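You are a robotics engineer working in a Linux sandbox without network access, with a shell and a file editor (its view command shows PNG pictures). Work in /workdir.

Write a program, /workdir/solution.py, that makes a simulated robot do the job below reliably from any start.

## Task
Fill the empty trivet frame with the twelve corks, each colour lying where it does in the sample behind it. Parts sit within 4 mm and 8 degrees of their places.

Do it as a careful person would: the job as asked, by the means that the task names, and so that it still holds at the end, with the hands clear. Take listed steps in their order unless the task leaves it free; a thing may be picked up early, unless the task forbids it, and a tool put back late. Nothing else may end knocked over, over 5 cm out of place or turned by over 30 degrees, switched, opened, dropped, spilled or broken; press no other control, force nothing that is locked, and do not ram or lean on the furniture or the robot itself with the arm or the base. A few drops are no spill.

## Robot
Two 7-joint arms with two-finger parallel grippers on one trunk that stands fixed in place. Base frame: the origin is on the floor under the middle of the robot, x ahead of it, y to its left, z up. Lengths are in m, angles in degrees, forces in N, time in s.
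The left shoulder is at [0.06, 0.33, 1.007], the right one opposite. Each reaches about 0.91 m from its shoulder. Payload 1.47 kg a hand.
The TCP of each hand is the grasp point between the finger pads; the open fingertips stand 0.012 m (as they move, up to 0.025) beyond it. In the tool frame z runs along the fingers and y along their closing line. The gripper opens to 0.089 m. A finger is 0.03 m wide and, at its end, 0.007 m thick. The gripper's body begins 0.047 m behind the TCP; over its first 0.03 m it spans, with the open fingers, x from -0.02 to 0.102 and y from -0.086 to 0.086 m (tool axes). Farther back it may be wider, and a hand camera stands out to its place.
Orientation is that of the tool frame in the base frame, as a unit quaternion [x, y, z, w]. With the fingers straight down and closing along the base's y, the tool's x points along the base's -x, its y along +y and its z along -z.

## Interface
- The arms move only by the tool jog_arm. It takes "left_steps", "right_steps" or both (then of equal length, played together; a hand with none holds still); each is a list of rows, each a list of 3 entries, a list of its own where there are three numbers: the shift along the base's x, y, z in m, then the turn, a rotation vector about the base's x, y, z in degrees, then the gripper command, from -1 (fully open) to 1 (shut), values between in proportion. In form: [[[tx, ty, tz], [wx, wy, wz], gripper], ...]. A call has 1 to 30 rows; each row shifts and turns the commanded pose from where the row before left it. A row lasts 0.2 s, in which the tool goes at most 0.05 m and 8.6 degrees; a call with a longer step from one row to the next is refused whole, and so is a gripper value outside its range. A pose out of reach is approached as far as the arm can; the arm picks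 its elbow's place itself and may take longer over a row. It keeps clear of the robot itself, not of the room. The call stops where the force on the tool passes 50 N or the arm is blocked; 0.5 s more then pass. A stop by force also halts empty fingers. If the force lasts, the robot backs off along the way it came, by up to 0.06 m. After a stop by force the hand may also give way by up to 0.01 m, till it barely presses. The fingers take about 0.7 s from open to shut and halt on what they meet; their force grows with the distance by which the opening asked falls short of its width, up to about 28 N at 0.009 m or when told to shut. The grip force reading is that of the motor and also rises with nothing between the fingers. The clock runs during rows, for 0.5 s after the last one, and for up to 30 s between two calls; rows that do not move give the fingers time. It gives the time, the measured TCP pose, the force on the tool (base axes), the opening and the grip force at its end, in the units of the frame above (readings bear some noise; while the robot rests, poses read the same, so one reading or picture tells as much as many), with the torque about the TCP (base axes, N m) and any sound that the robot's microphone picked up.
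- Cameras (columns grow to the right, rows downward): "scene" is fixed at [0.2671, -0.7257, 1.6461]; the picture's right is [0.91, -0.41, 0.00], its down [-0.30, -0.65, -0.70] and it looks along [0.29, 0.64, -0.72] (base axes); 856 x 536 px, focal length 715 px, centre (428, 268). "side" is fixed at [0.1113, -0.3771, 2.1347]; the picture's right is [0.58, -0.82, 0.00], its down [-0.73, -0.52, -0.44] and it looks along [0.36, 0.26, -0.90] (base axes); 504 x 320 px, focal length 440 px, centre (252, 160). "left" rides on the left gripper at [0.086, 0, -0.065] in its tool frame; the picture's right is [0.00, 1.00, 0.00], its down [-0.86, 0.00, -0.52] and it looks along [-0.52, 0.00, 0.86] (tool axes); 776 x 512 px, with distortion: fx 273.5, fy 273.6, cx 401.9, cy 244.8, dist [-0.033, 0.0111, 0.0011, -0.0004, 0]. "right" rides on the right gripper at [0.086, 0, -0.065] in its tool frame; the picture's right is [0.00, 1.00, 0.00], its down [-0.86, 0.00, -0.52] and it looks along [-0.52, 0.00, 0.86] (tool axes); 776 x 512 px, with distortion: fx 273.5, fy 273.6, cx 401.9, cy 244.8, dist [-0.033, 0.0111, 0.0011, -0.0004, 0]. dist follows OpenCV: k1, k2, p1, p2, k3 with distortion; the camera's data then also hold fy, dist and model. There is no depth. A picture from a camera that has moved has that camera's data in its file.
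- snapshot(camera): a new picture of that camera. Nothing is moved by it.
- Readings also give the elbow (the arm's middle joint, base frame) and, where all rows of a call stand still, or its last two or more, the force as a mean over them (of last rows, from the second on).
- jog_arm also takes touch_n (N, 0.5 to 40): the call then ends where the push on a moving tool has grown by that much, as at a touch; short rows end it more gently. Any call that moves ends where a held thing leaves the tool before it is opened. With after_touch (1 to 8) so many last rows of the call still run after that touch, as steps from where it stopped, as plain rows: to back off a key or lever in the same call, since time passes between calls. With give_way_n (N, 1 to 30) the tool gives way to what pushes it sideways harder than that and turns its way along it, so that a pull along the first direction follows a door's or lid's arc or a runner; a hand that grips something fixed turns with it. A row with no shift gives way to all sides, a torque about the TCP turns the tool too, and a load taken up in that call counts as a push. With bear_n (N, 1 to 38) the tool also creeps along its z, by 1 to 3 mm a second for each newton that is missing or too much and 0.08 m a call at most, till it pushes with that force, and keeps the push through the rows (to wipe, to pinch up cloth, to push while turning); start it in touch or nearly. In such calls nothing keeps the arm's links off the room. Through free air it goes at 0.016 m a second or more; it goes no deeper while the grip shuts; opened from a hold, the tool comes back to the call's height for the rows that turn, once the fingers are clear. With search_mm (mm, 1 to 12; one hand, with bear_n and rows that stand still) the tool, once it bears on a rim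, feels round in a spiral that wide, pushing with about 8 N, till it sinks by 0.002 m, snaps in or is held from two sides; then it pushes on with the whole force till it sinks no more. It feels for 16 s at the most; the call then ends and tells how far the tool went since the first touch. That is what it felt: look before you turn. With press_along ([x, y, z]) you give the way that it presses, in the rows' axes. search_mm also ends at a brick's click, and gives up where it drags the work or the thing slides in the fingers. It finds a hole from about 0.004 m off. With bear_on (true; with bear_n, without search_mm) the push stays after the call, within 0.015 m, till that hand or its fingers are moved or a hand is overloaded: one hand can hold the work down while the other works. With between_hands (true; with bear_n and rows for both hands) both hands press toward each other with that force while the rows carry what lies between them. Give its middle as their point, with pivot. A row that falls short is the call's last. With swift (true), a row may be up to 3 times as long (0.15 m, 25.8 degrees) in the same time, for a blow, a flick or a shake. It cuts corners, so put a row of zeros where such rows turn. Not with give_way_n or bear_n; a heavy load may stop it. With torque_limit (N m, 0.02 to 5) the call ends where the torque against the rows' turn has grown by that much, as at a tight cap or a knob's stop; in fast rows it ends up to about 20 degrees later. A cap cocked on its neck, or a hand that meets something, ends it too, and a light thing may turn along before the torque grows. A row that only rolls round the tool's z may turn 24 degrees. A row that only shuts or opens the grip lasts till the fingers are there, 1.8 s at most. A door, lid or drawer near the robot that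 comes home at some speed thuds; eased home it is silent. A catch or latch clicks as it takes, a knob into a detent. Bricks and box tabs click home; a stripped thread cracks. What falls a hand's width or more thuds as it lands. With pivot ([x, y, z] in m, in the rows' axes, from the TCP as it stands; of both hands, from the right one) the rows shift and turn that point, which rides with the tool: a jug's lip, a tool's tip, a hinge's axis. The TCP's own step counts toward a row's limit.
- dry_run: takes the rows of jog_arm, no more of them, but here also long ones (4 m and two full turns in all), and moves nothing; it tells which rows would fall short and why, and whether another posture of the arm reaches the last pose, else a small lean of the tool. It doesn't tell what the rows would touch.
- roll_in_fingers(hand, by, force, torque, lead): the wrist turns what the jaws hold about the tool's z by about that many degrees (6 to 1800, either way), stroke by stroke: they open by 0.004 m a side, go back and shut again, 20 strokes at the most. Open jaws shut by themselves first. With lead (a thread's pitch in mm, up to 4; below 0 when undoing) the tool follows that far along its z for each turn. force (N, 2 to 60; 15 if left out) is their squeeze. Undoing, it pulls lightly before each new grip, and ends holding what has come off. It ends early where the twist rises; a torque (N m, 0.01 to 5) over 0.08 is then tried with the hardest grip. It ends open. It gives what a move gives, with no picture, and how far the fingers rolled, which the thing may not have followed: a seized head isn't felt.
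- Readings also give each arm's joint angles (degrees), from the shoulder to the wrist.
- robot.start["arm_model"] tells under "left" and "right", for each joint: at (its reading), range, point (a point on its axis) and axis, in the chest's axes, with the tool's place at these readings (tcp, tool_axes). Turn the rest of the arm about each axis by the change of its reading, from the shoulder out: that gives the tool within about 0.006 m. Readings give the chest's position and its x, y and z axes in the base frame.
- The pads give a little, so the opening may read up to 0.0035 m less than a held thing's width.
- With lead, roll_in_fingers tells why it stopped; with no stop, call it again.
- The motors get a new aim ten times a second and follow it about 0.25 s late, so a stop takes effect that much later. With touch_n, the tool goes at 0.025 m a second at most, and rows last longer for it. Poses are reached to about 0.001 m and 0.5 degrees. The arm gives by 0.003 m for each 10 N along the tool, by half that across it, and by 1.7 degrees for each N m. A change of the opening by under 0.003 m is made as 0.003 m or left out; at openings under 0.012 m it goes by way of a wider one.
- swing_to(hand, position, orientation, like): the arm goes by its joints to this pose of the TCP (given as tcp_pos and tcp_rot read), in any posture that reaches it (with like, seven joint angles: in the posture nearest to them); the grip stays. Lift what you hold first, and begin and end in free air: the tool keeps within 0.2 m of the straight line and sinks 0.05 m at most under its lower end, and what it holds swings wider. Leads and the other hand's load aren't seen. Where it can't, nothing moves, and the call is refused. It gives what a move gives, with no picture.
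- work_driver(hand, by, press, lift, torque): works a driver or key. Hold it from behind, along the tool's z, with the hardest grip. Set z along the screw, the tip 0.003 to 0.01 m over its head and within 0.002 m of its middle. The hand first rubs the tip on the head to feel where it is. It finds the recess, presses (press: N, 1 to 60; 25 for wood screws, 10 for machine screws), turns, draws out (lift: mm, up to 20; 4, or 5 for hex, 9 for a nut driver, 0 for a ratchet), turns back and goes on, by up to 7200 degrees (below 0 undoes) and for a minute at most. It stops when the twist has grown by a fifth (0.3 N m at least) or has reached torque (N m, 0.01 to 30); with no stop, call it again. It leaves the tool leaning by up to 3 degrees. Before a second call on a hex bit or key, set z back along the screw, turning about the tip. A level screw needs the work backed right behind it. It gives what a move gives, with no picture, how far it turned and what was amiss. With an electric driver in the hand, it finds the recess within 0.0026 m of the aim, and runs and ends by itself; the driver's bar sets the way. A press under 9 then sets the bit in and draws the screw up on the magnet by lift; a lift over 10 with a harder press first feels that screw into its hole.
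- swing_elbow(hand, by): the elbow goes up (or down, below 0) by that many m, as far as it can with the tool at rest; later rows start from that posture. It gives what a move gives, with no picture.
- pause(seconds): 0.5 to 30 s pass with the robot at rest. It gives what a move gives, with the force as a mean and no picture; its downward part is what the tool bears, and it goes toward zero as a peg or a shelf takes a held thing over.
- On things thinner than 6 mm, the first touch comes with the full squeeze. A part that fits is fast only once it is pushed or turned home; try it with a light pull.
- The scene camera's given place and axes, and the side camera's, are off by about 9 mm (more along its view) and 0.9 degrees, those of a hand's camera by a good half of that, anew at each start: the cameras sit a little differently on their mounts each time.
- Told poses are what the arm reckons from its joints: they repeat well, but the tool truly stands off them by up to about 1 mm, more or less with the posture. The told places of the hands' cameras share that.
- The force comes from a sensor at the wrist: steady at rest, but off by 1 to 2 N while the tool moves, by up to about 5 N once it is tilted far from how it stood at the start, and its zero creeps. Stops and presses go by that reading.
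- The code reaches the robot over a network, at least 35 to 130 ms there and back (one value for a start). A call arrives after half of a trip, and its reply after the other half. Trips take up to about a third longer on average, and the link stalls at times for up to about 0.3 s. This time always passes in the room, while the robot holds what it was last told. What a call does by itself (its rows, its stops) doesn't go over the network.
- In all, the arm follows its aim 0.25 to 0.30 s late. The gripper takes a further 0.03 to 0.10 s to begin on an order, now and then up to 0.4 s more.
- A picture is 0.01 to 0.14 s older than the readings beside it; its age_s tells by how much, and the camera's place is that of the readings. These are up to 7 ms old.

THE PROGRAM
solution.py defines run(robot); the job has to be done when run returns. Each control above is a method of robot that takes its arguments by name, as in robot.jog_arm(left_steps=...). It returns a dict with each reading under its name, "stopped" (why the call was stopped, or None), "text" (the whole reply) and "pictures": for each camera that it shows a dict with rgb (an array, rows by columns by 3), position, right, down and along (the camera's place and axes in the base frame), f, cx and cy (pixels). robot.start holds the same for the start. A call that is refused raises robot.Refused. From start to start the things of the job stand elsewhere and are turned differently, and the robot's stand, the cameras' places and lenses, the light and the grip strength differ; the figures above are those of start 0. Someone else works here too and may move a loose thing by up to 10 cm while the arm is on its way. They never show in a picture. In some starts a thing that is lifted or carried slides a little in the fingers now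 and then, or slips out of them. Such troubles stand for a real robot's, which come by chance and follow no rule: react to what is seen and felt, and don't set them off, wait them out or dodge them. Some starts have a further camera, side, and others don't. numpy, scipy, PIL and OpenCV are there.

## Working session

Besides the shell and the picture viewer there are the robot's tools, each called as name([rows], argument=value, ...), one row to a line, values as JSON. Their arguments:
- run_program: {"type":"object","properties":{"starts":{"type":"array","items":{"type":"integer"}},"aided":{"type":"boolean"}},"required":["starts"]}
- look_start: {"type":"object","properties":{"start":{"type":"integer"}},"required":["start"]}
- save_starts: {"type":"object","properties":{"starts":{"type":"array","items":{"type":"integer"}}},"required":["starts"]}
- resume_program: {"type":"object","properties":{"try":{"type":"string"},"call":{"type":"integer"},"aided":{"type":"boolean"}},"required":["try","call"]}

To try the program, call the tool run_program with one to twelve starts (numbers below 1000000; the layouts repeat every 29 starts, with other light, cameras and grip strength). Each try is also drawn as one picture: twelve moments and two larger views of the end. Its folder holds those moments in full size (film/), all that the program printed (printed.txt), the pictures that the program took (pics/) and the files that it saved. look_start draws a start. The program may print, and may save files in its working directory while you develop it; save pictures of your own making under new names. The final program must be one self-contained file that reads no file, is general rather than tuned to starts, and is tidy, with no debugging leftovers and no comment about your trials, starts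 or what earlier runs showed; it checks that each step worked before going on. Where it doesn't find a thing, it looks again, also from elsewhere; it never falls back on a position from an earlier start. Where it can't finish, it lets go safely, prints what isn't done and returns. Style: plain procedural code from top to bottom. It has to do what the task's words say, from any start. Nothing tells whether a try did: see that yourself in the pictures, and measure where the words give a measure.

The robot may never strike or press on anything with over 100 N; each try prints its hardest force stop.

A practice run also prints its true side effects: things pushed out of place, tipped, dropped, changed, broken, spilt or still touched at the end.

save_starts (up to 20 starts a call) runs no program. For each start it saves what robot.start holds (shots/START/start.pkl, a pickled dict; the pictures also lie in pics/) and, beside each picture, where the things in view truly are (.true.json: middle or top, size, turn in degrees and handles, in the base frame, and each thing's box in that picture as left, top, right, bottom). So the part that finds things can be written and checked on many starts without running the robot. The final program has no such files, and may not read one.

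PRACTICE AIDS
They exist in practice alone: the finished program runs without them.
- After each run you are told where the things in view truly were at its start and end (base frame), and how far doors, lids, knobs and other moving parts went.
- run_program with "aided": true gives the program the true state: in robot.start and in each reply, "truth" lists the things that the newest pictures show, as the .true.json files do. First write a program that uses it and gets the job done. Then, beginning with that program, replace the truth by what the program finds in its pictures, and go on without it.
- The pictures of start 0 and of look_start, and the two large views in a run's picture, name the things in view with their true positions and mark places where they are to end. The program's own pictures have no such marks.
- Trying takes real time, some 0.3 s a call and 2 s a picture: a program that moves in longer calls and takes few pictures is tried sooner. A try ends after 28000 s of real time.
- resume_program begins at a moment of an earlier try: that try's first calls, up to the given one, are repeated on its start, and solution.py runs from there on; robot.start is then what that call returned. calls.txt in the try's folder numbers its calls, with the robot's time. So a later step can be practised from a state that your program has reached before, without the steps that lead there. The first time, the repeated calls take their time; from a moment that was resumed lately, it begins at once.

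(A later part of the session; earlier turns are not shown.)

```bash
cd /workdir && sed -n 330,640p dev/main.py
```

```text
    fall = profile[..., :-4] - profile[..., 4:]
    best = fall[..., 1:-1].argmax(-1)[..., None] + 1
    before, peak, after = (np.take_along_axis(fall, best + k, -1) for k in (-1, 0, 1))
    fraction = np.clip(0.5 * (before - after) / np.minimum(before - 2 * peak + after, -1e-6), -1, 1)
    pixels = pixels + normal * (steps[best + 2] + 0.5 * fraction)
    return pixels, normal, (peak[..., 0] > 6) & ((kind == "finger") | (lookup(view["free"], pixels) > 0.99))


def fit_edges(outlines, guess, spread, reaches):
    """Adjust parameters, each known to within its spread, until model edges lie on picture edges.

    outlines(parameters) lists (view, kind of thing, model edges). Gives the parameters and, for
    each outline, the share of each edge that the picture bears out.
    """
    def misses(x):
        return [((project(view, edges[..., 0, :]) - pixels) * normal).sum(-1)
                for (view, _, edges), (pixels, normal, _) in zip(outlines(x), found)]

    def flat(rows):
        return np.concatenate([row.ravel() for row in rows])

    spread = np.array(spread)
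    offset = np.zeros(len(spread))
    for reach in reaches:
        x = guess + offset * spread
        found = [find_edges(*outline, reach) for outline in outlines(x)]
        clear, miss = flat(f[2] for f in found), flat(misses(x))
        slope = np.array([flat(misses(x + 1e-3 * s)) - miss for s in np.diag(spread)]).T / 1e-3
        step = np.zeros(len(spread))
        for width in np.geomspace(reach, reach / 5, 6):
            trusted = slope.T * clear / (1 + ((miss + slope @ step) / width) ** 2)
            step = -np.linalg.solve(trusted @ slope + np.eye(len(step)), trusted @ miss + offset)
        offset += step
    x = guess + offset * spread
    return x, [(f[2] & (abs(miss) < 1.6)).mean(1) for f, miss in zip(found, misses(x))]


def fit_rim(view, guess, reaches):
    """The frame's pose near the guess, and how many of its sides the view bears out."""
    pose, (shares,) = fit_edges(lambda x: [(view, "wood", rim_edges(view, x))],
                                guess, [0.01, 0.01, 0.002, 3, 0], reaches)
    note("frame", pose, np.round(shares, 2), "true", true("trivet frame", pose))  #DBG
    return pose, (shares > 0.3).sum()


# ---------------------------------------------------------------- finding things

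def scan(view, score, points, guess, reach, step, turns):
    """Score the pixels of a template's points at level shifts and turns of the guess."""
    steps = np.arange(-reach, reach + step / 2, step)
    poses = guess + np.stack(np.meshgrid(turns, steps, steps, indexing="ij"), -1) @ np.eye(5)[[3, 0, 1]]
    scores = [score(project(view, level[:, :, None, :3] + points @ axes_of(level[0, 0]).T)) for level in poses]
    return poses.reshape(-1, 5), np.ravel(scores)


def best_pose(view, score, points, guess, reach, swing):
    for reach, step, turns in ((reach, 0.005, np.arange(-swing, swing + 1, 5)), (0.008, 0.001, np.arange(-5, 6))):
        poses, scores = scan(view, score, points, guess, reach, step, turns)
        guess = poses[scores.argmax()]
    return guess, scores.max()


def measure_frame(view, guess):
    """Set the frame's pose from a view, if that shows three of its sides close to the guess."""
    pose, sides = fit_rim(view, guess, (10, 6, 3, 3))
    if sides >= 3:
        world["frame"] = np.r_[pose[:2], guess[2], pose[3:]]
    return sides >= 3


def search_frame(view, guess, reach):
    """Look for a ring of wood, with none around it or in its empty slots, and measure it as the frame."""
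    warmth, redness = tints(view["rgb"])
    wood = ((warmth > 0.07) & (redness < 0.15)) * view["free"]
    rings = np.concatenate([rectangle(RIM_OUTER + grown, 6) for grown in (-0.01, -0.004, 0.005, 0.012)])
    felt = np.reshape([(*SLOTS[slot][:2], -0.01) for slot in empty_slots()], (-1, 3))
    weights = np.r_[np.repeat([2, -2], len(rings) // 2) / len(rings), [-0.05] * len(felt)]
    pose, score = best_pose(view, lambda pixels: lookup(wood, pixels, 0) @ weights,
                            np.r_[rings, felt], guess, reach, 45)
    note("search_frame", pose, round(score, 2))  #DBG
    return score > 0.45 and measure_frame(view, pose)


def search_sample(view):
    """Pose of the sample: where each slot is of one colour, and unlike the others. None if unclear."""
    warmth, redness = tints(view["rgb"])
    features = np.log((view["rgb"].sum(-1) + 30) / 330), 5 * (redness - 0.1)
    corky = (warmth > 0.04) * view["free"]
    patch = np.array([(x, y, 0.009) for x in (-0.018, 0, 0.018) for y in (-0.006, 0.006)])
    points = np.concatenate([patch @ turn("z", yaw).T + [x, y, 0] for x, y, yaw in SLOTS])

    def score(pixels):
        total = 2 * (lookup(corky, pixels, 0).mean(-1) - 1)
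        for feature in features:
            values = lookup(feature, pixels, 0).reshape(*pixels.shape[:2], len(SLOTS), -1)
            means = values.mean(-1, keepdims=True)
            total += abs(means - means.mean(-2, keepdims=True)).mean((-2, -1)) - abs(values - means).mean((-2, -1))
        return total

    guess = world["frame"] * [1, 1, 1, 0, 0] + [0.15, 0, SAMPLE_RISE, 0, SAMPLE_TILT]
    pose, quality = best_pose(view, score, points, guess, 0.18, 40)
    note("sample", pose, round(quality, 2), "true", true("sample trivet", pose))  #DBG
    return pose if quality > 0.25 else None


def cork_template():
    """Points within a cork's outline and as many around it, as seen from above."""
    return np.r_[rectangle([0.02, 0.008], 4), rectangle([0.01, 0.002], 2)], rectangle([0.032, 0.019], 6)


def is_new(pose, corks):
    return all(np.linalg.norm(pose[:2] - other[:2]) > 0.018 for _, other in corks)


def find_corks(view, around, reach):
    """The corks that lie on a tray or on the table within reach of a point, as (colour, pose)."""
    corky = (tints(view["rgb"])[0] > 0.045) * view["free"]
    inside, outside = cork_template()
    weights = np.repeat([1, -1], len(inside)) / len(inside)
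    level = world["frame"][2] - RIM_HEIGHT + RADIUS + 0.003
    poses, scores = scan(view, lambda pixels: lookup(corky, pixels, 0) @ weights, np.r_[inside, outside],
                         np.r_[around[:2], level, 0, 0], reach, 0.004, np.arange(-90, 90, 15))
    scores[over_frame(poses[:, :3])] = 0
    corks = []
    while scores.max() > 0.5:
        guess = poses[scores.argmax()]
        sc = scores.max()  #DBG
        scores[np.linalg.norm(poses[:, :2] - guess[:2], axis=1) < 0.019] = 0
        colour = cork_colour(view, guess)
        if not colour:
            continue
        pose, (shares,) = fit_edges(lambda x: [(view, colour, cork_edges(view, x))],
                                    guess, [0.01, 0.01, 0.004, 10, 0], (10, 6, 3, 3))
        if shares.mean() > 0.55 or sc > 0.8: note("  cork?", colour, STAT[-1], pose, round(sc, 2), np.round(shares, 2), "true", true("cork", pose))  #DBG
        is_whole = shares.mean() > 0.65 and min(shares[1], shares[3]) > 0.3
        if is_whole and is_new(pose, corks) and abs(pose[2] - level) < 0.012:
            corks.append((colour, pose))
    return corks


def find_stray(view, colour):
    """Rough pose of a cork of this colour that lies on the frame and is not known to be seated, or None."""
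    frame = world["frame"]
    known = np.zeros_like(view["free"])
    if colour != "wine":
        paint(known, view, frame[:3] + rectangle(RIM_OUTER + 0.003, 1) @ axes_of(frame).T, 1)
        paint(known, view, frame[:3] + rectangle(RIM_INNER - 0.002, 1) @ axes_of(frame).T, 0)
    for slot in world["filled"]:
        paint(known, view, cork_edges(view, slot_pose(frame, slot))[..., 0, :], int(world["pattern"][slot] == colour))
    unexplained = np.where(colour_names(view["rgb"]) == colour, 1 - known, -0.5) * view["free"]
    inside, outside = cork_template()

    def score(pixels):
        within, around = np.split(lookup(unexplained, pixels, 0), 2, -1)
        return within.mean(-1) - np.maximum(around, 0).mean(-1)

    pose, quality = best_pose(view, score, np.r_[inside, outside], frame + [0, 0, RADIUS, 0, 0], RIM_OUTER[1], 90)
    note("NOTE stray?", colour, pose, round(quality, 2), "true", true("cork", pose))  #DBG
    return pose if quality > 0.3 and over_frame(pose[:3], 0.01) else None


# ---------------------------------------------------------------- moving

def hand_pose(hand):
    return np.array(readings[f"{hand}_tcp_pos"]), Rotation.from_quat(readings[f"{hand}_tcp_rot"]).as_matrix()


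def holds(hand, width):
    return gaps[hand] == 0 and abs(readings[f"{hand}_finger_gap"] - width) < 0.0035


def jog(robot, hand, way, step, gap=None, **limits):
    """Go through these (position, axes) in straight lines; gives the reason of a stop, or None."""
    gaps[hand] = gaps[hand] if gap is None else gap
    grip = 1 - 2 * gaps[hand] / OPEN
    rows = []
    for (start, before), (end, after) in zip([hand_pose(hand)] + way, way):
        twist = Rotation.from_matrix(after @ before.T).as_rotvec(degrees=True)
        count = int(max(np.linalg.norm(end - start) / step, np.linalg.norm(twist) / 8)) + 1
        rows += [[((end - start) / count).tolist(), (twist / count).tolist(), grip]] * count
    for first in range(0, len(rows), 30):
        readings.update(robot.jog_arm(**{f"{hand}_steps": rows[first:first + 30]}, **limits))
        if readings["stopped"]:
            break
    note("   jog", hand, np.round(end, 3), "err", np.round((hand_pose(hand)[0] - end) * 1e3, 1), "gap", readings[hand + "_finger_gap"], "F", readings[hand + "_contact_force"], "J", np.round(readings[hand + "_joint angles"]).astype(int), (readings["stopped"] or "").replace("the force on the tool changed by as much as was asked", "TOUCH")[:150], readings.get("sound") or "")  #DBG
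    return readings["stopped"]


def move(robot, hand, way, step=0.035, gap=None):
    """A move through free air, which has to arrive."""
    stopped = jog(robot, hand, way, step, gap)
    if stopped or np.linalg.norm(hand_pose(hand)[0] - way[-1][0]) > 0.006:
        raise Setback(f"the {hand} hand did not get where it was going ({stopped or 'fell short'})")


def feel(robot, hand, position, tool, step=0.002):
    """Go slowly to a pose, stopping at a light touch; gives the distance that was left."""
    jog(robot, hand, [(position, tool)], step, touch_n=2.5)
    return np.linalg.norm(hand_pose(hand)[0] - position)


def set_gap(robot, hand, gap):
    gaps[hand] = gap
    readings.update(robot.jog_arm(**{f"{hand}_steps": [[[0, 0, 0], [0, 0, 0], 1 - 2 * gap / OPEN]]}))
    note("   gap", gap, readings[hand + "_finger_gap"], readings[hand + "_gripper_force"], readings["stopped"] or "")  #DBG


def rest(robot, hand):
    """Take a hand away from the work and give its arm a posture with room in every joint."""
    (x, y, z), tool = hand_pose(hand)
    if z < TABLE + 0.2:
        jog(robot, hand, [(np.array([x, y, max(z, TABLE + 0.11)]), tool),
                          (np.array([x - 0.08, y, TABLE + 0.22]), tool)], 0.035)
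    position, tool = np.array([0.4, 0.48 * SIDE[hand], TABLE + 0.24]), turn("z", 90 * SIDE[hand]) @ DOWN
    try:
        readings.update(robot.swing_to(hand=hand, position=position.tolist(), like=REST_JOINTS,
                                       orientation=Rotation.from_matrix(tool).as_quat().tolist()))
    except robot.Refused:
        note("SWING REFUSED")  #DBG
        jog(robot, hand, [(position, tool)], 0.035)
    note("rest", hand, readings[hand + "_joint angles"], readings["stopped"])  #DBG
    if world.get("busy") == hand:
        del world["busy"]


def travel(robot, hand, position, tool, gap=None):
    """Go to a pose by a way above the things on the table, with the other hand out of the way."""
    if world.get("busy", hand) != hand:
        rest(robot, world["busy"])
    world["busy"] = hand
    here, axes = hand_pose(hand)
    way = []
    if np.linalg.norm(position[:2] - here[:2]) > 0.02 or tool[:, 1] @ axes[:, 1] < 0.95:
        way = [(np.r_[end[:2], max(end[2], TABLE + 0.085)], turned) for end, turned in ((here, axes), (position, tool))]
    move(robot, hand, way + [(position, tool)] * 3, gap=gap)


def look(robot, hand):
    tcp, tool = hand_pose(hand)
    reply = robot.snapshot(camera=hand)
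    TRUTH["t"] = reply.get("truth")  #DBG
    LOG.append(dict(name=str(len(LOG)), hand=hand, read={k: v for k, v in readings.items() if k not in ("pictures", "truth", "arm_model")}, truth=reply.get("truth"), mount=mounts.get(hand, np.zeros(6)), world=pickle.loads(pickle.dumps(world)), holding=holds(hand, LENGTH)))  #DBG
    pickle.dump(LOG, open("log.pkl", "wb")); note("look", len(LOG) - 1)  #DBG
    view = dict(make_view(reply["pictures"][hand]), tcp=tcp, tool=tool, gap=readings[f"{hand}_finger_gap"])
    view = mounted(view, mounts.get(hand, np.zeros(6)))
    mask_hand(view, holds(hand, LENGTH))
    return view


def look_at(robot, hand, target, distance, yaw, lean=22, gap=OPEN):
    """A view that has the target just above the fingers, which close along this yaw."""
    travel(robot, hand, *reach_for(hand, np.r_[target[:3], yaw, 0], sight_point(distance, -0.15), lean), gap)
    return look(robot, hand)


def nearer_hand(y):
    return "left" if y > 0 else "right"


# ---------------------------------------------------------------- surveying

def locate_frame(robot):
    """Find the frame from high above the table."""
    height = world["frame"][2] if "frame" in world else TABLE + RIM_HEIGHT
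    for x, y in ((0.6, 0), (0.6, 0.15), (0.6, -0.15), (0.5, 0.05), (0.68, -0.05)):
        view = look_at(robot, nearer_hand(y), [x, y, height], 0.35, 0)
        if search_frame(view, np.array([x, y, height, 0, 0]), 0.25):
            return
    raise Setback("the frame was not found")


def calibrate(robot, hand):
    """Work out how the hand's camera sits from views of the frame and of the fingertips."""
    views = [look_at(robot, hand, world["frame"][:3] - [0.02, 0, 0], 0.24, 0)]
    if not search_frame(views[0], world["frame"], 0.03):
        raise Setback("the frame is not where it was")
    views += [look_at(robot, hand, world["frame"][:3] - [0.02, 0, 0], 0.175, yaw, lean, LENGTH)
              for yaw, lean in ((0, 6), (90, 20))]

    def outlines(x, count, fingers):
        seen = [mounted(view, x[:6]) for view in views[:count]]
        return ([(view, "wood", rim_edges(view, x[6:])) for view in seen]
                + [(view, "finger", finger_edges(view)) for view in seen if fingers])

    spread = [0.004, 0.004, 0.007, 0.01, 0.01, 0.01, 0.02, 0.02, 0.002, 5, 0]
    x = np.r_[np.zeros(6), world["frame"]]
    for count in (1, 2, 3):
        x, _ = fit_edges(lambda x: outlines(x, count, False), x, spread, (20, 14, 8, 4))
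    x, shares = fit_edges(lambda x: outlines(x, 3, True), x, spread, (10, 6, 4, 3, 3))
    note("calibrated", hand, x[:3] * 1e3, np.degrees(x[3:6]), x[6:], [np.round(s[:4], 2) for s in shares[:3]], np.mean(shares[3:], 1), "true", true("trivet frame", x[6:]))  #DBG
    if min((sides > 0.3).sum() for sides in shares[:3]) < 3 or np.mean(shares[3:]) < 0.4:
        raise Setback(f"the {hand} camera's views of the frame do not agree")
    mounts[hand], world["frame"] = x[:6], x[6:]


def read_sample(robot):
    """Read the sample's colours; two views have to agree."""
    patterns = []
    hand = world["busy"]
    for ahead, aside, distance in ((0.02, 0, 0.28), (0, 0.04, 0.24), (0.04, 0.08, 0.3), (0.04, -0.06, 0.3)):
        target = world["frame"][0] + ahead, world.get("sample", world["frame"])[1] + aside * SIDE[hand], world["frame"][2]
        view = look_at(robot, hand, target, distance, 0, gap=0.02)
        pose = search_sample(view)
        if pose is None:
            continue
        world["sample"] = pose
        pattern = slot_colours(view, pose)
        note("pattern", pattern, STAT[-12:])  #DBG
        if pattern in patterns and all(pattern):
            world["pattern"] = pattern
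            return
```

```bash
cd /workdir && sed -n 640,960p dev/main.py; cat dev/build.py; cat dev/inject.py; cat dev/L.py; cat dev/s.py; ls runs | tail -30
```

```text
            return
        patterns.append(pattern)
    raise Setback("the sample could not be read")


def missing_colours():
    """Colours of the empty slots for which no loose cork is known."""
    wanted = Counter(world["pattern"][slot] for slot in empty_slots())
    return wanted - Counter(colour for colour, _ in world["loose"])


def survey(robot):
    """Look for loose corks on both sides of the frame, then all round it until none is missing."""
    world["loose"] = []
    side = SIDE[world["busy"]]
    for x, y in ((-0.05, 0.23), (-0.05, -0.23), (-0.1, -0.05), (-0.12, -0.36), (0.03, -0.16),
                 (0.03, 0.16), (-0.12, 0.36), (-0.1, 0.05)):
        if not missing_colours():
            break
        target = world["frame"][:3] + [x, side * y, 0]
        for colour, pose in find_corks(look_at(robot, nearer_hand(side * y), target, 0.24, 0), target, 0.2):
            if is_new(pose, world["loose"]):
                world["loose"].append((colour, pose))
    note("survey", len(world["loose"]), "missing", dict(missing_colours()))  #DBG


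def frame_views(robot):
    """Two views of the frame from above, crosswise to each other, each taken only when it is needed."""
    for yaw in (0, 90):
        view = look_at(robot, nearer_hand(world["frame"][1]), world["frame"], 0.22, yaw)
        if not measure_frame(view, world["frame"]):
            raise Setback("the frame is not where it was")
        yield view


def inspect(robot):
    """Forget the filled slots in which no view from above shows the right colour."""
    doubted = set(world["filled"])
    for view in frame_views(robot):
        colours = slot_colours(view, world["frame"])
        note("inspect", colours, STAT[-12:])  #DBG
        doubted = {slot for slot in doubted if colours[slot] != world["pattern"][slot]}
        if not doubted:
            break
    world["filled"] -= doubted


# ---------------------------------------------------------------- handling corks

def next_job():
    """Share the loose corks out among the empty slots; gives the first slot's (hand, cork, slot) or None."""
    empty = empty_slots()

    def effort(hand, pose):
        plan = plan_hand(hand, pose, grip_point())
        return plan[2] - 30 * SIDE[hand] * (pose[1] - world["frame"][1]) if plan else 1e4

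    costs = np.array([np.add.outer([effort(hand, slot_pose(world["frame"], slot)) for slot in empty],
                                   [effort(hand, pose) for _, pose in world["loose"]]) for hand in SIDE])
    for k, (colour, _) in enumerate(world["loose"]):
        costs[:, [world["pattern"][slot] != colour for slot in empty], k] = 1e5
    for row, k in zip(*linear_sum_assignment(costs.min(0))):
        if costs[:, row, k].min() < 1e3:
            return list(SIDE)[costs[:, row, k].argmin()], k, empty[row]
    return None


def plan_grip(hand, cork, width):
    """The deepest grip of this width on a cork that clears what lies around it.

    Gives the TCP's position, the tool's axes and how much higher than usual the grip is.
    """
    others = seated_corks() + [pose for _, pose in world["loose"]]
    grips = []
    for offset in (0, 0.004, -0.004, 0.008, -0.008):
        position, tool = reach_for(hand, cork + [0, 0, 0, 90 * (width < LENGTH), 0], grip_point(width) + [offset, 0, 0])
        short = max(0, 0.001 - headroom(position, tool, (width, width + SLACK), others))
        grips.append((position + short * UP, tool, short))
    return min(grips, key=lambda grip: round(grip[2] / 0.002))


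def grasp(robot, hand, cork, width):
    """Shut the fingers on a cork's ends or sides and lift it; gives its middle in the tool frame, or None."""
    position, tool, _ = plan_grip(hand, cork, width)
    travel(robot, hand, position + 0.03 * UP, tool, width + SLACK)
    if feel(robot, hand, position, tool, 0.005) < 0.005:
        set_gap(robot, hand, 0)
        if not holds(hand, width):
            set_gap(robot, hand, width + SLACK)
    position, tool = hand_pose(hand)
    move(robot, hand, [(position + 0.045 * UP, tool)], 0.015)
    return (cork[:3] - position) @ tool * [1, 0, 1] if holds(hand, width) else None


def lay_down(robot, hand):
    """Lay the held cork where this hand last found one."""
    width = LENGTH if readings[f"{hand}_finger_gap"] > 0.035 else 2 * RADIUS
    position, tool = reach_for(hand, sources[hand] + [0, 0, 0, 90 * (width < LENGTH), 0], grip_point(width))
    travel(robot, hand, position + 0.04 * UP, tool)
    feel(robot, hand, position - 0.015 * UP, tool, 0.004)
    set_gap(robot, hand, readings[f"{hand}_finger_gap"] + 0.008)
    move(robot, hand, [(position + 0.04 * UP, tool)], 0.015)


def set_aside(robot, hand, cork, widths):
    """Move an awkwardly lying cork to a free place, by the first of these grips that holds it."""
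    for width in widths:
        if hand in sources and grasp(robot, hand, cork, width) is not None:
            lay_down(robot, hand)
            return
    raise Setback("a cork lies where the fingers cannot take it")


def pick(robot, hand, index):
    """Take a loose cork by its ends after a close look; gives its middle in the tool frame."""
    colour, cork = world["loose"].pop(index)
    position, tool = reach_for(hand, cork, grip_point())
    travel(robot, hand, position + 0.04 * UP, tool, LENGTH + SLACK)
    seen = [pose for name, pose in find_corks(look(robot, hand), cork, 0.012) if name == colour]
    if not seen:
        raise Setback(f"a {colour} cork is not where it was")
    held = grasp(robot, hand, seen[0], LENGTH) if plan_grip(hand, seen[0], LENGTH)[2] < 0.005 else None
    if held is None:
        set_aside(robot, hand, seen[0], [2 * RADIUS])
        raise Setback(f"a {colour} cork could not be taken by its ends")
    sources[hand] = seen[0]
    return held


def place(robot, hand, slot, held):
    """Measure the frame from beside it, lower the held cork into its slot and let go."""
    frame, (x, y, yaw) = world["frame"], SLOTS[slot]
    _, tool = reach_for(hand, slot_pose(frame, slot), held)
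    near_rim = frame[:3] + axes_of(frame) @ ([-RIM_OUTER[0], y, 0] if yaw else [x, RIM_OUTER[1] * SIDE[hand], 0])
    travel(robot, hand, near_rim - tool @ sight_point(0.18, 0.02), tool)
    if not measure_frame(look(robot, hand), frame):
        raise Setback("the frame is not where it was")
    position, tool = reach_for(hand, slot_pose(world["frame"], slot), held)
    # The way in runs square to the cork's axis, so that a tilted cork slides past the slot's ends.
    out = UP - tool[2, 1] * tool[:, 1]
    out /= out[2]
    travel(robot, hand, position + 0.04 * out, tool)
    if fit_rim(look(robot, hand), world["frame"], (4, 3))[1] < 2:
        raise Setback("the frame is not where it was")
    release = LENGTH + 0.006
    short = max(0, 0.001 - headroom(position, tool, (LENGTH, release), seated_corks()))
    if feel(robot, hand, position + 0.017 * out, tool, 0.005) < 0.003:
        jog(robot, hand, [(position + 0.0155 * out, tool), (position + short * out, tool)], 0.0015, touch_n=2.5)
    note("LOWERED", slot, "to", round((hand_pose(hand)[0] - position)[2] * 1e3, 1), "planned", round(short * 1e3, 1), "lean/tilt", np.round(np.degrees(np.arcsin(tool[2, :2]))), "held", held * 1e3, "axial", round((hand_pose(hand)[0] - position) @ tool[:, 1] * 1e3, 1))  #DBG
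    if not holds(hand, LENGTH):
        raise Setback("a cork slipped out of the fingers")
    if hand_pose(hand)[0][2] > position[2] + max(0.014, short + 0.003):
        raise Setback("something is in the way above a slot")
    set_gap(robot, hand, release)
    move(robot, hand, [(position + 0.03 * out, tool)], 0.01)


def toe(tool):
    """The lowest place of the shut fingertips, in the tool frame."""
    return np.array([-0.012 * np.clip(tool[2, 0] / 0.2, -1, 1), -0.007 * np.clip(tool[2, 1] / 0.1, -1, 1), fingertip(0)])


def probe(robot, hand, cork):
    """Feel with shut fingers how much higher than this pose a cork lies."""
    _, tool = reach_for(hand, cork, grip_point())
    top = cork[:3] + RADIUS * UP - tool @ toe(tool)
    travel(robot, hand, top + 0.022 * UP, tool, 0)
    feel(robot, hand, top - 0.005 * UP, tool)
    height = hand_pose(hand)[0][2] - top[2]
    move(robot, hand, [(top + 0.022 * UP, tool)], 0.01)
    return height


def nudge(robot, hand, cork, side):
    """Sweep shut fingers inward over one end of a seated cork's place, to push a raised end off its edge."""
    outward = side * axes_of(cork)[:, 0]
    end = cork + np.r_[LENGTH / 2 * outward + (RADIUS + 0.003) * UP, 0, 0]
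    _, tool = reach_for(hand, end + np.r_[0.01 * outward, 0, 0], grip_point())
    # In this position the side of the fingertips is flush with that end.
    flush = end[:3] - tool @ toe(tool) + (0.007 + toe(tool)[1] * tool[:, 1] @ outward) * outward
    travel(robot, hand, flush + 0.008 * outward + 0.019 * UP, tool)
    if feel(robot, hand, flush + 0.008 * outward, tool, 0.003) < 0.004:
        feel(robot, hand, flush - 0.0045 * outward, tool)
    back = hand_pose(hand)[0] + 0.002 * outward
    move(robot, hand, [(back, tool), (np.r_[back[:2], flush[2] + 0.019], tool)], 0.01)


def seat(robot, hand, slot):
    """Feel the height of the cork in a slot and nudge it while it is high; says whether it is seated."""
    cork = slot_pose(world["frame"], slot)
    height = probe(robot, hand, cork)
    note("PROBE", slot, round(height * 1e3, 1))  #DBG
    for side in (1, -1, 1, -1):
        if 0.0025 < height < 0.012:
            nudge(robot, hand, cork, side)
            height = probe(robot, hand, cork)
            note("PROBE", slot, round(height * 1e3, 1))  #DBG
    return -0.0045 < height <= 0.0025


def clear_stray(robot):
    """Look on the frame for a missing cork; seat it if it lies at a slot of its colour, else take it off."""
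    strays = ((colour, find_stray(view, colour)) for view in frame_views(robot) for colour in missing_colours())
    colour, cork = next(((colour, cork) for colour, cork in strays if cork is not None), (None, None))
    if cork is None:
        return
    cork[2] = world["frame"][2]
    plans = {hand: plan_hand(hand, cork, grip_point()) for hand in SIDE}
    hand = min(SIDE, key=lambda hand: (plans[hand][2] if plans[hand] else 1e4) + 1e3 * (hand not in sources))
    for slot in empty_slots():
        off = cork - slot_pose(world["frame"], slot)
        is_near = np.linalg.norm(off[:2]) < 0.007 and abs(np.sin(np.radians(off[3]))) < 0.2
        if is_near and colour == world["pattern"][slot] and seat(robot, hand, slot):
            world["filled"].add(slot)
            return
    set_aside(robot, hand, cork, [LENGTH, 2 * RADIUS])
    survey(robot)


def let_go(robot, hand):
    """Lay down a cork that the hand still holds, and take the hand away."""
    if gaps[hand] == 0 and readings[f"{hand}_finger_gap"] > 0.015 and hand in sources:
        try:
            lay_down(robot, hand)
        except Setback:
            position, tool = hand_pose(hand)
            if gaps[hand] == 0:
                feel(robot, hand, np.r_[position[:2], TABLE + 0.025], tool, 0.005)
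                set_gap(robot, hand, min(OPEN, readings[f"{hand}_finger_gap"] + 0.008))
    rest(robot, hand)


# ---------------------------------------------------------------- the job

def work(robot):
    """Do what is left of the job, from a fresh look at everything."""
    locate_frame(robot)
    for hand in ("right", "left"):
        if hand not in mounts:
            calibrate(robot, hand)
    if "pattern" not in world:
        read_sample(robot)
    survey(robot)
    if missing_colours():
        clear_stray(robot)
    while job := next_job():
        hand, cork, slot = job
        note("JOB", hand, slot, world["loose"][cork])  #DBG
        place(robot, hand, slot, pick(robot, hand, cork))
        if not seat(robot, hand, slot):
            raise Setback("a cork did not go into its slot")
        world["filled"].add(slot)
    inspect(robot)
    if empty_slots():
        raise Setback("no cork of the right colour is in sight and in reach")


def run(robot):
    readings.update(robot.start)
    world.update(filled=set(), loose=[])
    for hand in SIDE:
        gaps[hand] = OPEN
        rest(robot, hand)
    most_filled, tries_left = 0, TRIES
    while tries_left:
        try:
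            work(robot)
            trouble = None
        except (Setback, robot.Refused) as setback:
            trouble = str(setback)
            note("SETBACK", trouble)  #DBG
        if "busy" in world:
            let_go(robot, world["busy"])
        if trouble is None:
            print("All twelve corks are seated as in the sample.")
            return
        tries_left = TRIES if len(world["filled"]) > most_filled else tries_left - 1
        most_filled = max(most_filled, len(world["filled"]))
    print(f"Not done: {len(empty_slots())} of the {len(SLOTS)} slots are not filled, because {trouble}.")
import sys
s=open('/workdir/dev/main.py').read()
if 'final' in sys.argv: s=''.join(l for l in s.splitlines(True) if '#DBG' not in l)
if 'inject' in sys.argv: s+=open('/workdir/dev/inject.py').read()%sys.argv[2]
open('/workdir/solution.py','w').write(s); compile(s,'s','exec'); print(len(s.splitlines()),'lines')


import random
_run, _jog, _place, _pick = run, jog, place, pick
FAULT = dict(plan=None, n=0)
SLIP, SHIFT, FAKE = %s
def place(robot, hand, slot, held):
    r = random.random()
    if r < SLIP and FAULT["n"] < 4:
        FAULT["n"] += 1; FAULT["plan"] = [random.choice([0, 0, 0, 1, 1, 2, 2]), random.random()]
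    elif r < SLIP + SHIFT:
        FAULT["shift"] = random.choice([-1, 1]) * random.uniform(0.0015, 0.005)
        held = held + [0, FAULT["shift"], 0]; note("NOTE inject axial", slot, round(FAULT["shift"] * 1e3, 1))
    elif r < SLIP + SHIFT + FAKE:
        d = np.random.default_rng().uniform(-1, 1, 3); world["frame"] = world["frame"] + [-abs(d[0]) * 0.03, d[1] * 0.07, 0, d[2] * 10, 0]; note("NOTE inject frame", d)
    _place(robot, hand, slot, held)
def jog(robot, hand, way, step, gap=None, **limits):
    p = FAULT["plan"]
    if p and holds(hand, LENGTH):
        p[0] -= 1
        if p[0] < 0:
            FAULT["plan"] = None
            class Cut:
                def jog_arm(self, **k):
                    rows = k[hand + "_steps"]; moving = [r for r in rows if np.linalg.norm(r[0]) > 1e-6]
                    n = int(p[1] * len(moving))
                    rows = rows[:n] + [[r[0], r[1], 1 - 2 * 0.056 / OPEN] for r in rows[n:n + 2]] + [[[0, 0, 0], [0, 0, 0], 1 - 2 * 0.056 / OPEN]] * 2 + [[[0, 0, 0], [0, 0, 0], 1]] * 4
                    out = dict(robot.jog_arm(**{hand + "_steps": rows[:30]})); out["stopped"] = "injected slip"; return out
            out = _jog(Cut(), hand, way, step, gap, **limits); note("NOTE inject slip at", np.round((hand_pose(hand)[0] - world["frame"][:3]), 3)); return out
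    return _jog(robot, hand, way, step, gap, **limits)
"""load logged views with the current program's functions"""
import sys,pickle,glob,json,os,importlib.util
import numpy as np,cv2
from scipy.spatial.transform import Rotation
os.makedirs('/tmp/w',exist_ok=True); _c=os.getcwd(); os.chdir('/tmp/w')
spec=importlib.util.spec_from_file_location('M','/workdir/dev/main.py'); M=importlib.util.module_from_spec(spec); spec.loader.exec_module(M); os.chdir(_c)
M.note=lambda *a:None
np.set_printoptions(precision=3,suppress=True,linewidth=220)
def load(run):
    L=pickle.load(open(f'/workdir/runs/{run}/log.pkl','rb'))
    P=sorted((p for p in glob.glob(f'/workdir/runs/{run}/pics/*.png') if '/000_' not in p and '_scene' not in p and '_side' not in p),key=lambda p:int(p.split('/')[-1].split('_')[0]))
    for l,p in zip(L,P): l['file']=p
    return L
def view(l,mount=None):
    pic=json.load(open(l['file'][:-3]+'json')); pic['rgb']=cv2.imread(l['file'])[...,::-1]; h=l['hand']; r=l['read']
    v=M.mounted(dict(M.make_view(pic),tcp=np.array(r[h+'_tcp_pos']),tool=Rotation.from_quat(r[h+'_tcp_rot']).as_matrix(),gap=r[h+'_finger_gap']),l['mount'] if mount is None else mount); M.mask_hand(v,l['holding'])
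    M.world.clear(); M.world.update(pickle.loads(pickle.dumps(l['world']))); M.TRUTH['t']=l['truth']; return v
def tr(l,name): return [t for t in l['truth'] or [] if t['name'].endswith(name)]
def draw(v,edges=(),pts=(),mask=False,sc=1,text=''):
    im=np.clip(v['rgb'],0,255)[...,::-1].astype('uint8').copy()
    if mask: im[...,1]=np.where(v['free']>0,im[...,1],np.minimum(255,im[...,1].astype(int)+40))
    im=cv2.resize(im,None,fx=sc,fy=sc,interpolation=cv2.INTER_CUBIC)
    for p in [e[...,0,:] for e in edges]+list(pts):
        for u in M.project(v,np.array(p)).reshape(-1,2):
            if abs(u).max()<3000: cv2.circle(im,tuple(np.round((u+.5)*sc-.5).astype(int)),1,(255,255,0),-1)
    cv2.putText(im,str(text),(5,20),0,0.6,(0,255,255),2)
    return im
def mont(ims,cols,out='/workdir/dev/a.png'):
    ims=list(ims)
    while len(ims)%cols: ims.append(np.zeros_like(ims[0]))
    cv2.imwrite(out,np.vstack([np.hstack(ims[i:i+cols]) for i in range(0,len(ims),cols)]))
if __name__=='__main__':
    cols,sc=int(sys.argv[1]),float(sys.argv[2]); ims=[];C={}
    for f in sys.argv[3:]:
        r,ns=f.split(':')
        if r not in C: C[r]=load(r)
        for n in ns.split(','):
            v=view(C[r][int(n)]); ims.append(draw(v,sc=sc,text=r+':'+n))
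    mont(ims,cols)
import sys,re,glob
for r in sorted(sum((glob.glob('/workdir/runs/'+a+'*') for a in sys.argv[1:]),[])):
    T=open(r+'/log.txt').read()
    print(r.split('/')[-1],'t',T.splitlines()[-1].split()[0],'| probes',' '.join('%s:%s'%m for m in re.findall(r'PROBE (\d+) (\S+)',T)))
    if '-l' in sys.argv: print('   low',' '.join('%s:%.0f/%.0f(%s)'%(a,float(b),float(c),','.join(x.strip('.') for x in d.split())) for a,b,c,d in re.findall(r'LOWERED (\d+) to (\S+) planned (\S+) lean/tilt \[(.*?)\]',T)))
    for l in T.splitlines():
        if re.search('SETBACK|REFUSED|NOTE',l): print('  ',l[:150])
007_start15
007_start17
007_start2
007_start3
007_start5
007_start8
008_start0
009_start0
010_start0
011_start0
012_start11
012_start13
012_start14
012_start4
012_start6
012_start7
012_start8
012_start9
013_start14
013_start16
013_start18
013_start19
013_start4
013_start6
013_start7
013_start9
014_start1
014_start10
014_start2
014_start8
```

```bash
cd /workdir && cp dev/main.py dev/main2.py && python dev/build.py final && ls runs/014_start2 runs/014_start2/film | head -40; python dev/s.py 014 | cut -c1-170 | head -120
```

```text
888 lines
runs/014_start2:
calls.txt
film
film.png
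log.pkl
log.txt
pics
printed.txt
solution.py

runs/014_start2/film:
00_0s.png
01_52s.png
02_105s.png
03_166s.png
04_266s.png
05_415s.png
06_575s.png
07_749s.png
08_925s.png
09_1140s.png
10_1411s.png
11_1700s.png
014_start1 t 1459.2 | probes 0:11.1 0:10.7 0:10.8 0:10.5 0:10.5 0:5.1 0:5.0 0:5.0 0:4.3 0:0.0 1:-0.5 2:-0.7 3:-0.4 4:-0.7 5:-0.7 6:-0.6 7:4.3 7:4.2 7:4.3 7:4.3 7:4.2 7:5.
     83.1 NOTE inject frame [-0.0117 -0.9301  0.3888]
    147.9 SETBACK a cork did not go into its slot
    201.2 NOTE stray? wine [  0.6955  -0.1747   0.7937 -94.9096   0.    ] 1.0 true [0.696, -0.175, 0.793, 91.0, 90]
    248.4 NOTE inject axial 0 3.0
    340.8 NOTE inject slip at [ 0.011 -0.     0.063]
    340.8 SETBACK the right hand did not get where it was going (injected slip)
    392.3 NOTE stray? wine [ 0.6198 -0.1198  0.7937 77.2144  0.    ] 1.0 true [0.62, -0.115, 0.793, 265.0, 85]
    613.2 NOTE inject slip at [ 0.025 -0.066  0.064]
    613.2 SETBACK the right hand did not get where it was going (injected slip)
    663.0 NOTE stray? pale [  0.6742  -0.1726   0.7937 -19.7745   0.    ] 1.0 true [0.681, -0.179, 0.787, -47.0, 104]
    674.4 SETBACK the right hand did not get where it was going (fell short)
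    723.9 NOTE stray? pale [ 0.6716 -0.1762  0.7937 -7.5177  0.    ] 1.0 true [0.678, -0.18, 0.782, 111.0, 90]
    760.5 NOTE inject axial 7 2.4
    826.6 SETBACK a cork did not go into its slot
    875.5 NOTE stray? pale [ 0.6642 -0.178   0.7937 -4.951   0.    ] 1.0 true [0.672, -0.181, 0.786, -5.0, 79]
    918.4 NOTE inject slip at [ 0.018 -0.067  0.064]
    918.4 SETBACK the right hand did not get where it was going (injected slip)
    968.4 NOTE stray? pale [  0.6637  -0.1749   0.7937 -17.8245   0.    ] 1.0 true [0.663, -0.182, 0.787, 23.0, 76]
    986.3 SETBACK a cork lies where the fingers cannot take it
   1039.1 NOTE stray? pale [  0.6595  -0.1737   0.7937 -21.9083   0.    ] 1.0 true [0.663, -0.179, 0.787, 30.0, 75]
   1079.9 NOTE inject axial 7 -1.8
   1206.0 NOTE inject frame [-0.5296  0.5701  0.4587]
   1208.2 SETBACK the frame is not where it was
   1254.0 NOTE inject slip at [-0.026 -0.008  0.054]
   1254.0 SETBACK a cork slipped out of the fingers
   1303.4 NOTE stray? dark [  0.6208  -0.1247   0.7937 -18.954    0.    ] 0.81 true [0.62, -0.122, 0.786, -9.0, 101]
   1322.1 SETBACK a cork lies where the fingers cannot take it
   1372.4 NOTE stray? dark [  0.6123  -0.1242   0.7937 -17.8808   0.    ] 0.69 true [0.611, -0.12, 0.782, -9.0, 90]
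   1394.5 NOTE inject axial 11 -3.8
014_start10 t 697.6 | probes 0:-0.1 1:4.8 1:4.6 1:-0.8 2:4.9 2:4.8 2:5.0 2:4.9 2:5.0 2:-0.5 3:-0.2 4:-0.2
     71.4 NOTE inject slip at [-0.055  0.094  0.079]
     71.4 SETBACK the left hand did not get where it was going (injected slip)
    139.2 NOTE inject axial 1 -2.9
    206.0 NOTE inject slip at [0.019 0.042 0.045]
    206.0 SETBACK a cork slipped out of the fingers
    264.4 NOTE stray? dark [ 0.5696  0.068   0.7936 -3.0088  0.    ] 1.0 true [0.572, 0.071, 0.786, 10.0, 79]
    275.3 SETBACK the left hand did not get where it was going (fell short)
    331.5 NOTE stray? dark [0.5779 0.0667 0.7936 7.2555 0.    ] 1.0 true [0.581, 0.07, 0.786, 5.0, 79]
    514.3 SETBACK a cork lies where the fingers cannot take it
    550.3 SETBACK a cork lies where the fingers cannot take it
    586.9 SETBACK a cork lies where the fingers cannot take it
    623.0 SETBACK a cork lies where the fingers cannot take it
    657.0 SETBACK a cork lies where the fingers cannot take it
    691.7 SETBACK a cork lies where the fingers cannot take it
014_start2 t 1699.8 | probes 0:-0.9 1:5.4 1:5.3 1:-0.9 2:-0.6 3:6.2 3:5.3 3:5.3 3:5.2 3:5.3 3:-0.4 5:-0.6 6:-0.9 7:-0.6 8:5.2 8:5.1 8:-1.1 4:5.9 4:-0.7 10:-1.0 11:5.2 11:
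     55.1 SETBACK the sample could not be read
    135.5 NOTE inject axial 1 -2.6
    195.2 NOTE inject slip at [0.026 0.039 0.063]
    195.2 SETBACK the left hand did not get where it was going (injected slip)
    252.2 SETBACK a dark cork is not where it was
    316.9 NOTE inject axial 2 -1.7
    344.2 NOTE inject axial 3 2.4
    412.3 SETBACK a cork did not go into its slot
    470.0 NOTE stray? pale [0.7158 0.0866 0.7942 5.1271 0.    ] 1.0 true [0.715, 0.095, 0.786, -4.0, 103]
    545.8 NOTE inject slip at [-0.035  0.051  0.075]
    545.8 SETBACK the left hand did not get where it was going (injected slip)
    601.3 NOTE stray? pale [  0.7842   0.0712   0.7942 -78.405    0.    ] 0.79 true [0.729, 0.03, 0.782, -90.0, 90]
    605.4 NOTE stray? pale [  0.7784   0.0878   0.7942 -84.4578   0.    ] 0.79 true [0.715, 0.094, 0.782, 0.0, 90]
    624.9 NOTE inject slip at [-0.037  0.052  0.045]
    624.9 SETBACK a cork slipped out of the fingers
    680.0 NOTE stray? pale [  0.7811   0.0719   0.7942 -83.5121   0.    ] 0.83 true [0.729, 0.031, 0.782, -90.0, 90]
    680.0 NOTE stray? wine [ 0.6661  0.0889  0.7942 64.4879  0.    ] 0.94 true [0.665, 0.089, 0.793, 243.0, 91]
    837.0 NOTE inject axial 8 -1.8
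    899.5 NOTE inject slip at [-0.039 -0.052  0.05 ]
    899.5 SETBACK a cork slipped out of the fingers
    957.6 NOTE stray? pale [  0.7831   0.0721   0.7942 -79.5482   0.    ] 0.79 true [0.729, 0.031, 0.782, -90.0, 90]
    961.7 NOTE stray? pale [ 0.6562 -0.0123  0.7942 78.3147  0.    ] 0.94 true [0.652, -0.023, 0.787, -89.0, 104]
    981.3 SETBACK a cork lies where the fingers cannot take it
   1036.2 NOTE stray? pale [  0.7818   0.0819   0.7942 -91.4403   0.    ] 0.83 true [0.72, 0.104, 0.782, -2.0, 90]
   1040.3 NOTE stray? pale [  0.6588  -0.0057   0.7942 -94.4873   0.    ] 1.0 true [0.653, -0.01, 0.782, 268.0, 90]
   1104.0 NOTE inject axial 4 3.8
   1144.7 SETBACK a dark cork is not where it was
   1198.5 NOTE stray? pale [  0.7819   0.0805   0.7942 -91.2619   0.    ] 0.83 true [0.732, 0.041, 0.782, 268.0, 90]
   1202.6 NOTE stray? pale [  0.7808   0.0871   0.7942 -87.2669   0.    ] 0.79 true [0.721, 0.105, 0.782, -2.0, 90]
   1245.0 SETBACK a dark cork is not where it was
   1300.5 NOTE stray? pale [  0.7814   0.0836   0.7942 -92.2446   0.    ] 0.83 true [0.721, 0.105, 0.782, -2.0, 90]
   1304.6 NOTE stray? pale [  0.7801   0.089    0.7942 -87.3095   0.    ] 0.79 true [0.721, 0.105, 0.782, -2.0, 90]
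   1309.1 SETBACK a dark cork is not where it was
   1363.5 NOTE stray? pale [  0.7819   0.0845   0.7942 -92.1578   0.    ] 0.83 true [0.721, 0.105, 0.782, -2.0, 90]
   1367.7 NOTE stray? pale [  0.7802   0.0889   0.7942 -86.2608   0.    ] 0.79 true [0.721, 0.105, 0.782, -2.0, 90]
   1371.9 SETBACK a dark cork is not where it was
   1427.3 NOTE stray? pale [  0.7818   0.0843   0.7942 -92.2504   0.    ] 0.83 true [0.721, 0.105, 0.782, -2.0, 90]
   1431.4 NOTE stray? pale [  0.7811   0.0892   0.7942 -79.2952   0.    ] 0.83 true [0.721, 0.105, 0.782, -2.0, 90]
   1442.3 NOTE inject axial 11 3.2
   1509.9 SETBACK a cork did not go into its slot
   1564.4 NOTE stray? pale [  0.782    0.0857   0.7942 -92.1619   0.    ] 0.83 true [0.721, 0.105, 0.782, -2.0, 90]
   1568.5 NOTE stray? pale [  0.7808   0.088    0.7942 -79.2633   0.    ] 0.83 true [0.721, 0.105, 0.782, -2.0, 90]
   1573.0 SETBACK a dark cork is not where it was
   1628.8 NOTE stray? pale [  0.7816   0.0866   0.7942 -92.2098   0.    ] 0.83 true [0.721, 0.105, 0.782, -2.0, 90]
   1628.8 NOTE stray? dark [ 0.6696  0.0566  0.7942 -7.2098  0.    ] 0.94 true [0.668, 0.054, 0.786, -19.0, 102]
   1694.7 SETBACK the left hand did not get where it was going (fell short)
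014_start8 t 2006.0 | probes 1:-0.0 2:0.2 3:-1.2 4:4.4 4:4.5 4:4.4 4:4.4 4:4.4 4:4.5 4:4.4 4:4.3 4:4.5 4:4.2 4:5.8 4:5.6 4:5.4 4:-0.8 5:5.3 5:4.8 5:-0.7 6:0.2 7:3.8 7:3.9
     48.6 SETBACK the sample could not be read
     88.5 NOTE inject slip at [-0.079 -0.     0.086]
     88.5 SETBACK the left hand did not get where it was going (injected slip)
    144.2 NOTE stray? wine [  0.6412   0.1275   0.7938 -88.9343   0.    ] 0.0 true [0.673, 0.206, 0.776, 1.0, 90]
    148.2 NOTE stray? wine [  0.6429  -0.0685   0.7938 -46.9397   0.    ] 0.0 true [0.647, -0.148, 0.776, -1.0, 90]
    247.5 NOTE inject axial 4 -2.6
    315.2 SETBACK a cork did not go into its slot
    374.6 NOTE stray? wine [  0.7504   0.0294   0.7938 -89.8618   0.    ] 0.0 true [0.753, 0.03, 0.782, -90.0, 90]
    374.6 NOTE stray? pale [  0.7254   0.0764   0.7938 -94.8618   0.    ] 1.0 true [0.728, 0.082, 0.786, 89.0, 79]
    499.9 NOTE inject slip at [-0.014  0.052  0.049]
    499.9 SETBACK a cork slipped out of the fingers
    556.5 NOTE stray? wine [  0.7502   0.0321   0.7938 -89.8768   0.    ] 0.04 true [0.753, 0.029, 0.782, -89.0, 90]
    556.5 NOTE stray? pale [  0.7272   0.0761   0.7938 -94.8768   0.    ] 1.0 true [0.728, 0.082, 0.787, 89.0, 105]
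    616.6 NOTE inject slip at [-0.025  0.157  0.078]
    616.6 SETBACK the left hand did not get where it was going (injected slip)
    673.5 NOTE stray? wine [  0.7502   0.0319   0.7938 -88.8464   0.    ] 0.04 true [0.753, 0.029, 0.782, -89.0, 90]
    677.5 NOTE stray? wine [  0.751    0.0279   0.7938 -89.8544   0.    ] 0.0 true [0.753, 0.029, 0.782, -89.0, 90]
    696.6 SETBACK a wine cork could not be taken by its ends
    755.1 NOTE stray? wine [  0.7503   0.0319   0.7938 -94.8487   0.    ] 0.08 true [0.753, 0.029, 0.782, -89.0, 90]
    759.1 NOTE stray? wine [  0.7509   0.0279   0.7938 -89.8623   0.    ] 0.0 true [0.753, 0.029, 0.782, -89.0, 90]
    769.6 NOTE inject axial 5 5.0
    851.1 NOTE inject axial 7 2.3
    917.0 SETBACK a cork did not go into its slot
    976.3 NOTE stray? wine [  0.7493   0.0309   0.7938 -90.8977   0.    ] 0.1 true [0.753, 0.029, 0.782, -89.0, 90]
    976.3 NOTE stray? pale [ 0.7623 -0.0291  0.7938 -4.8977  0.    ] 1.0 true [0.767, -0.035, 0.786, -4.0, 79]
   1070.0 NOTE inject frame [-0.5442  0.7226 -0.3784]
   1073.8 SETBACK the frame is not where it was
```

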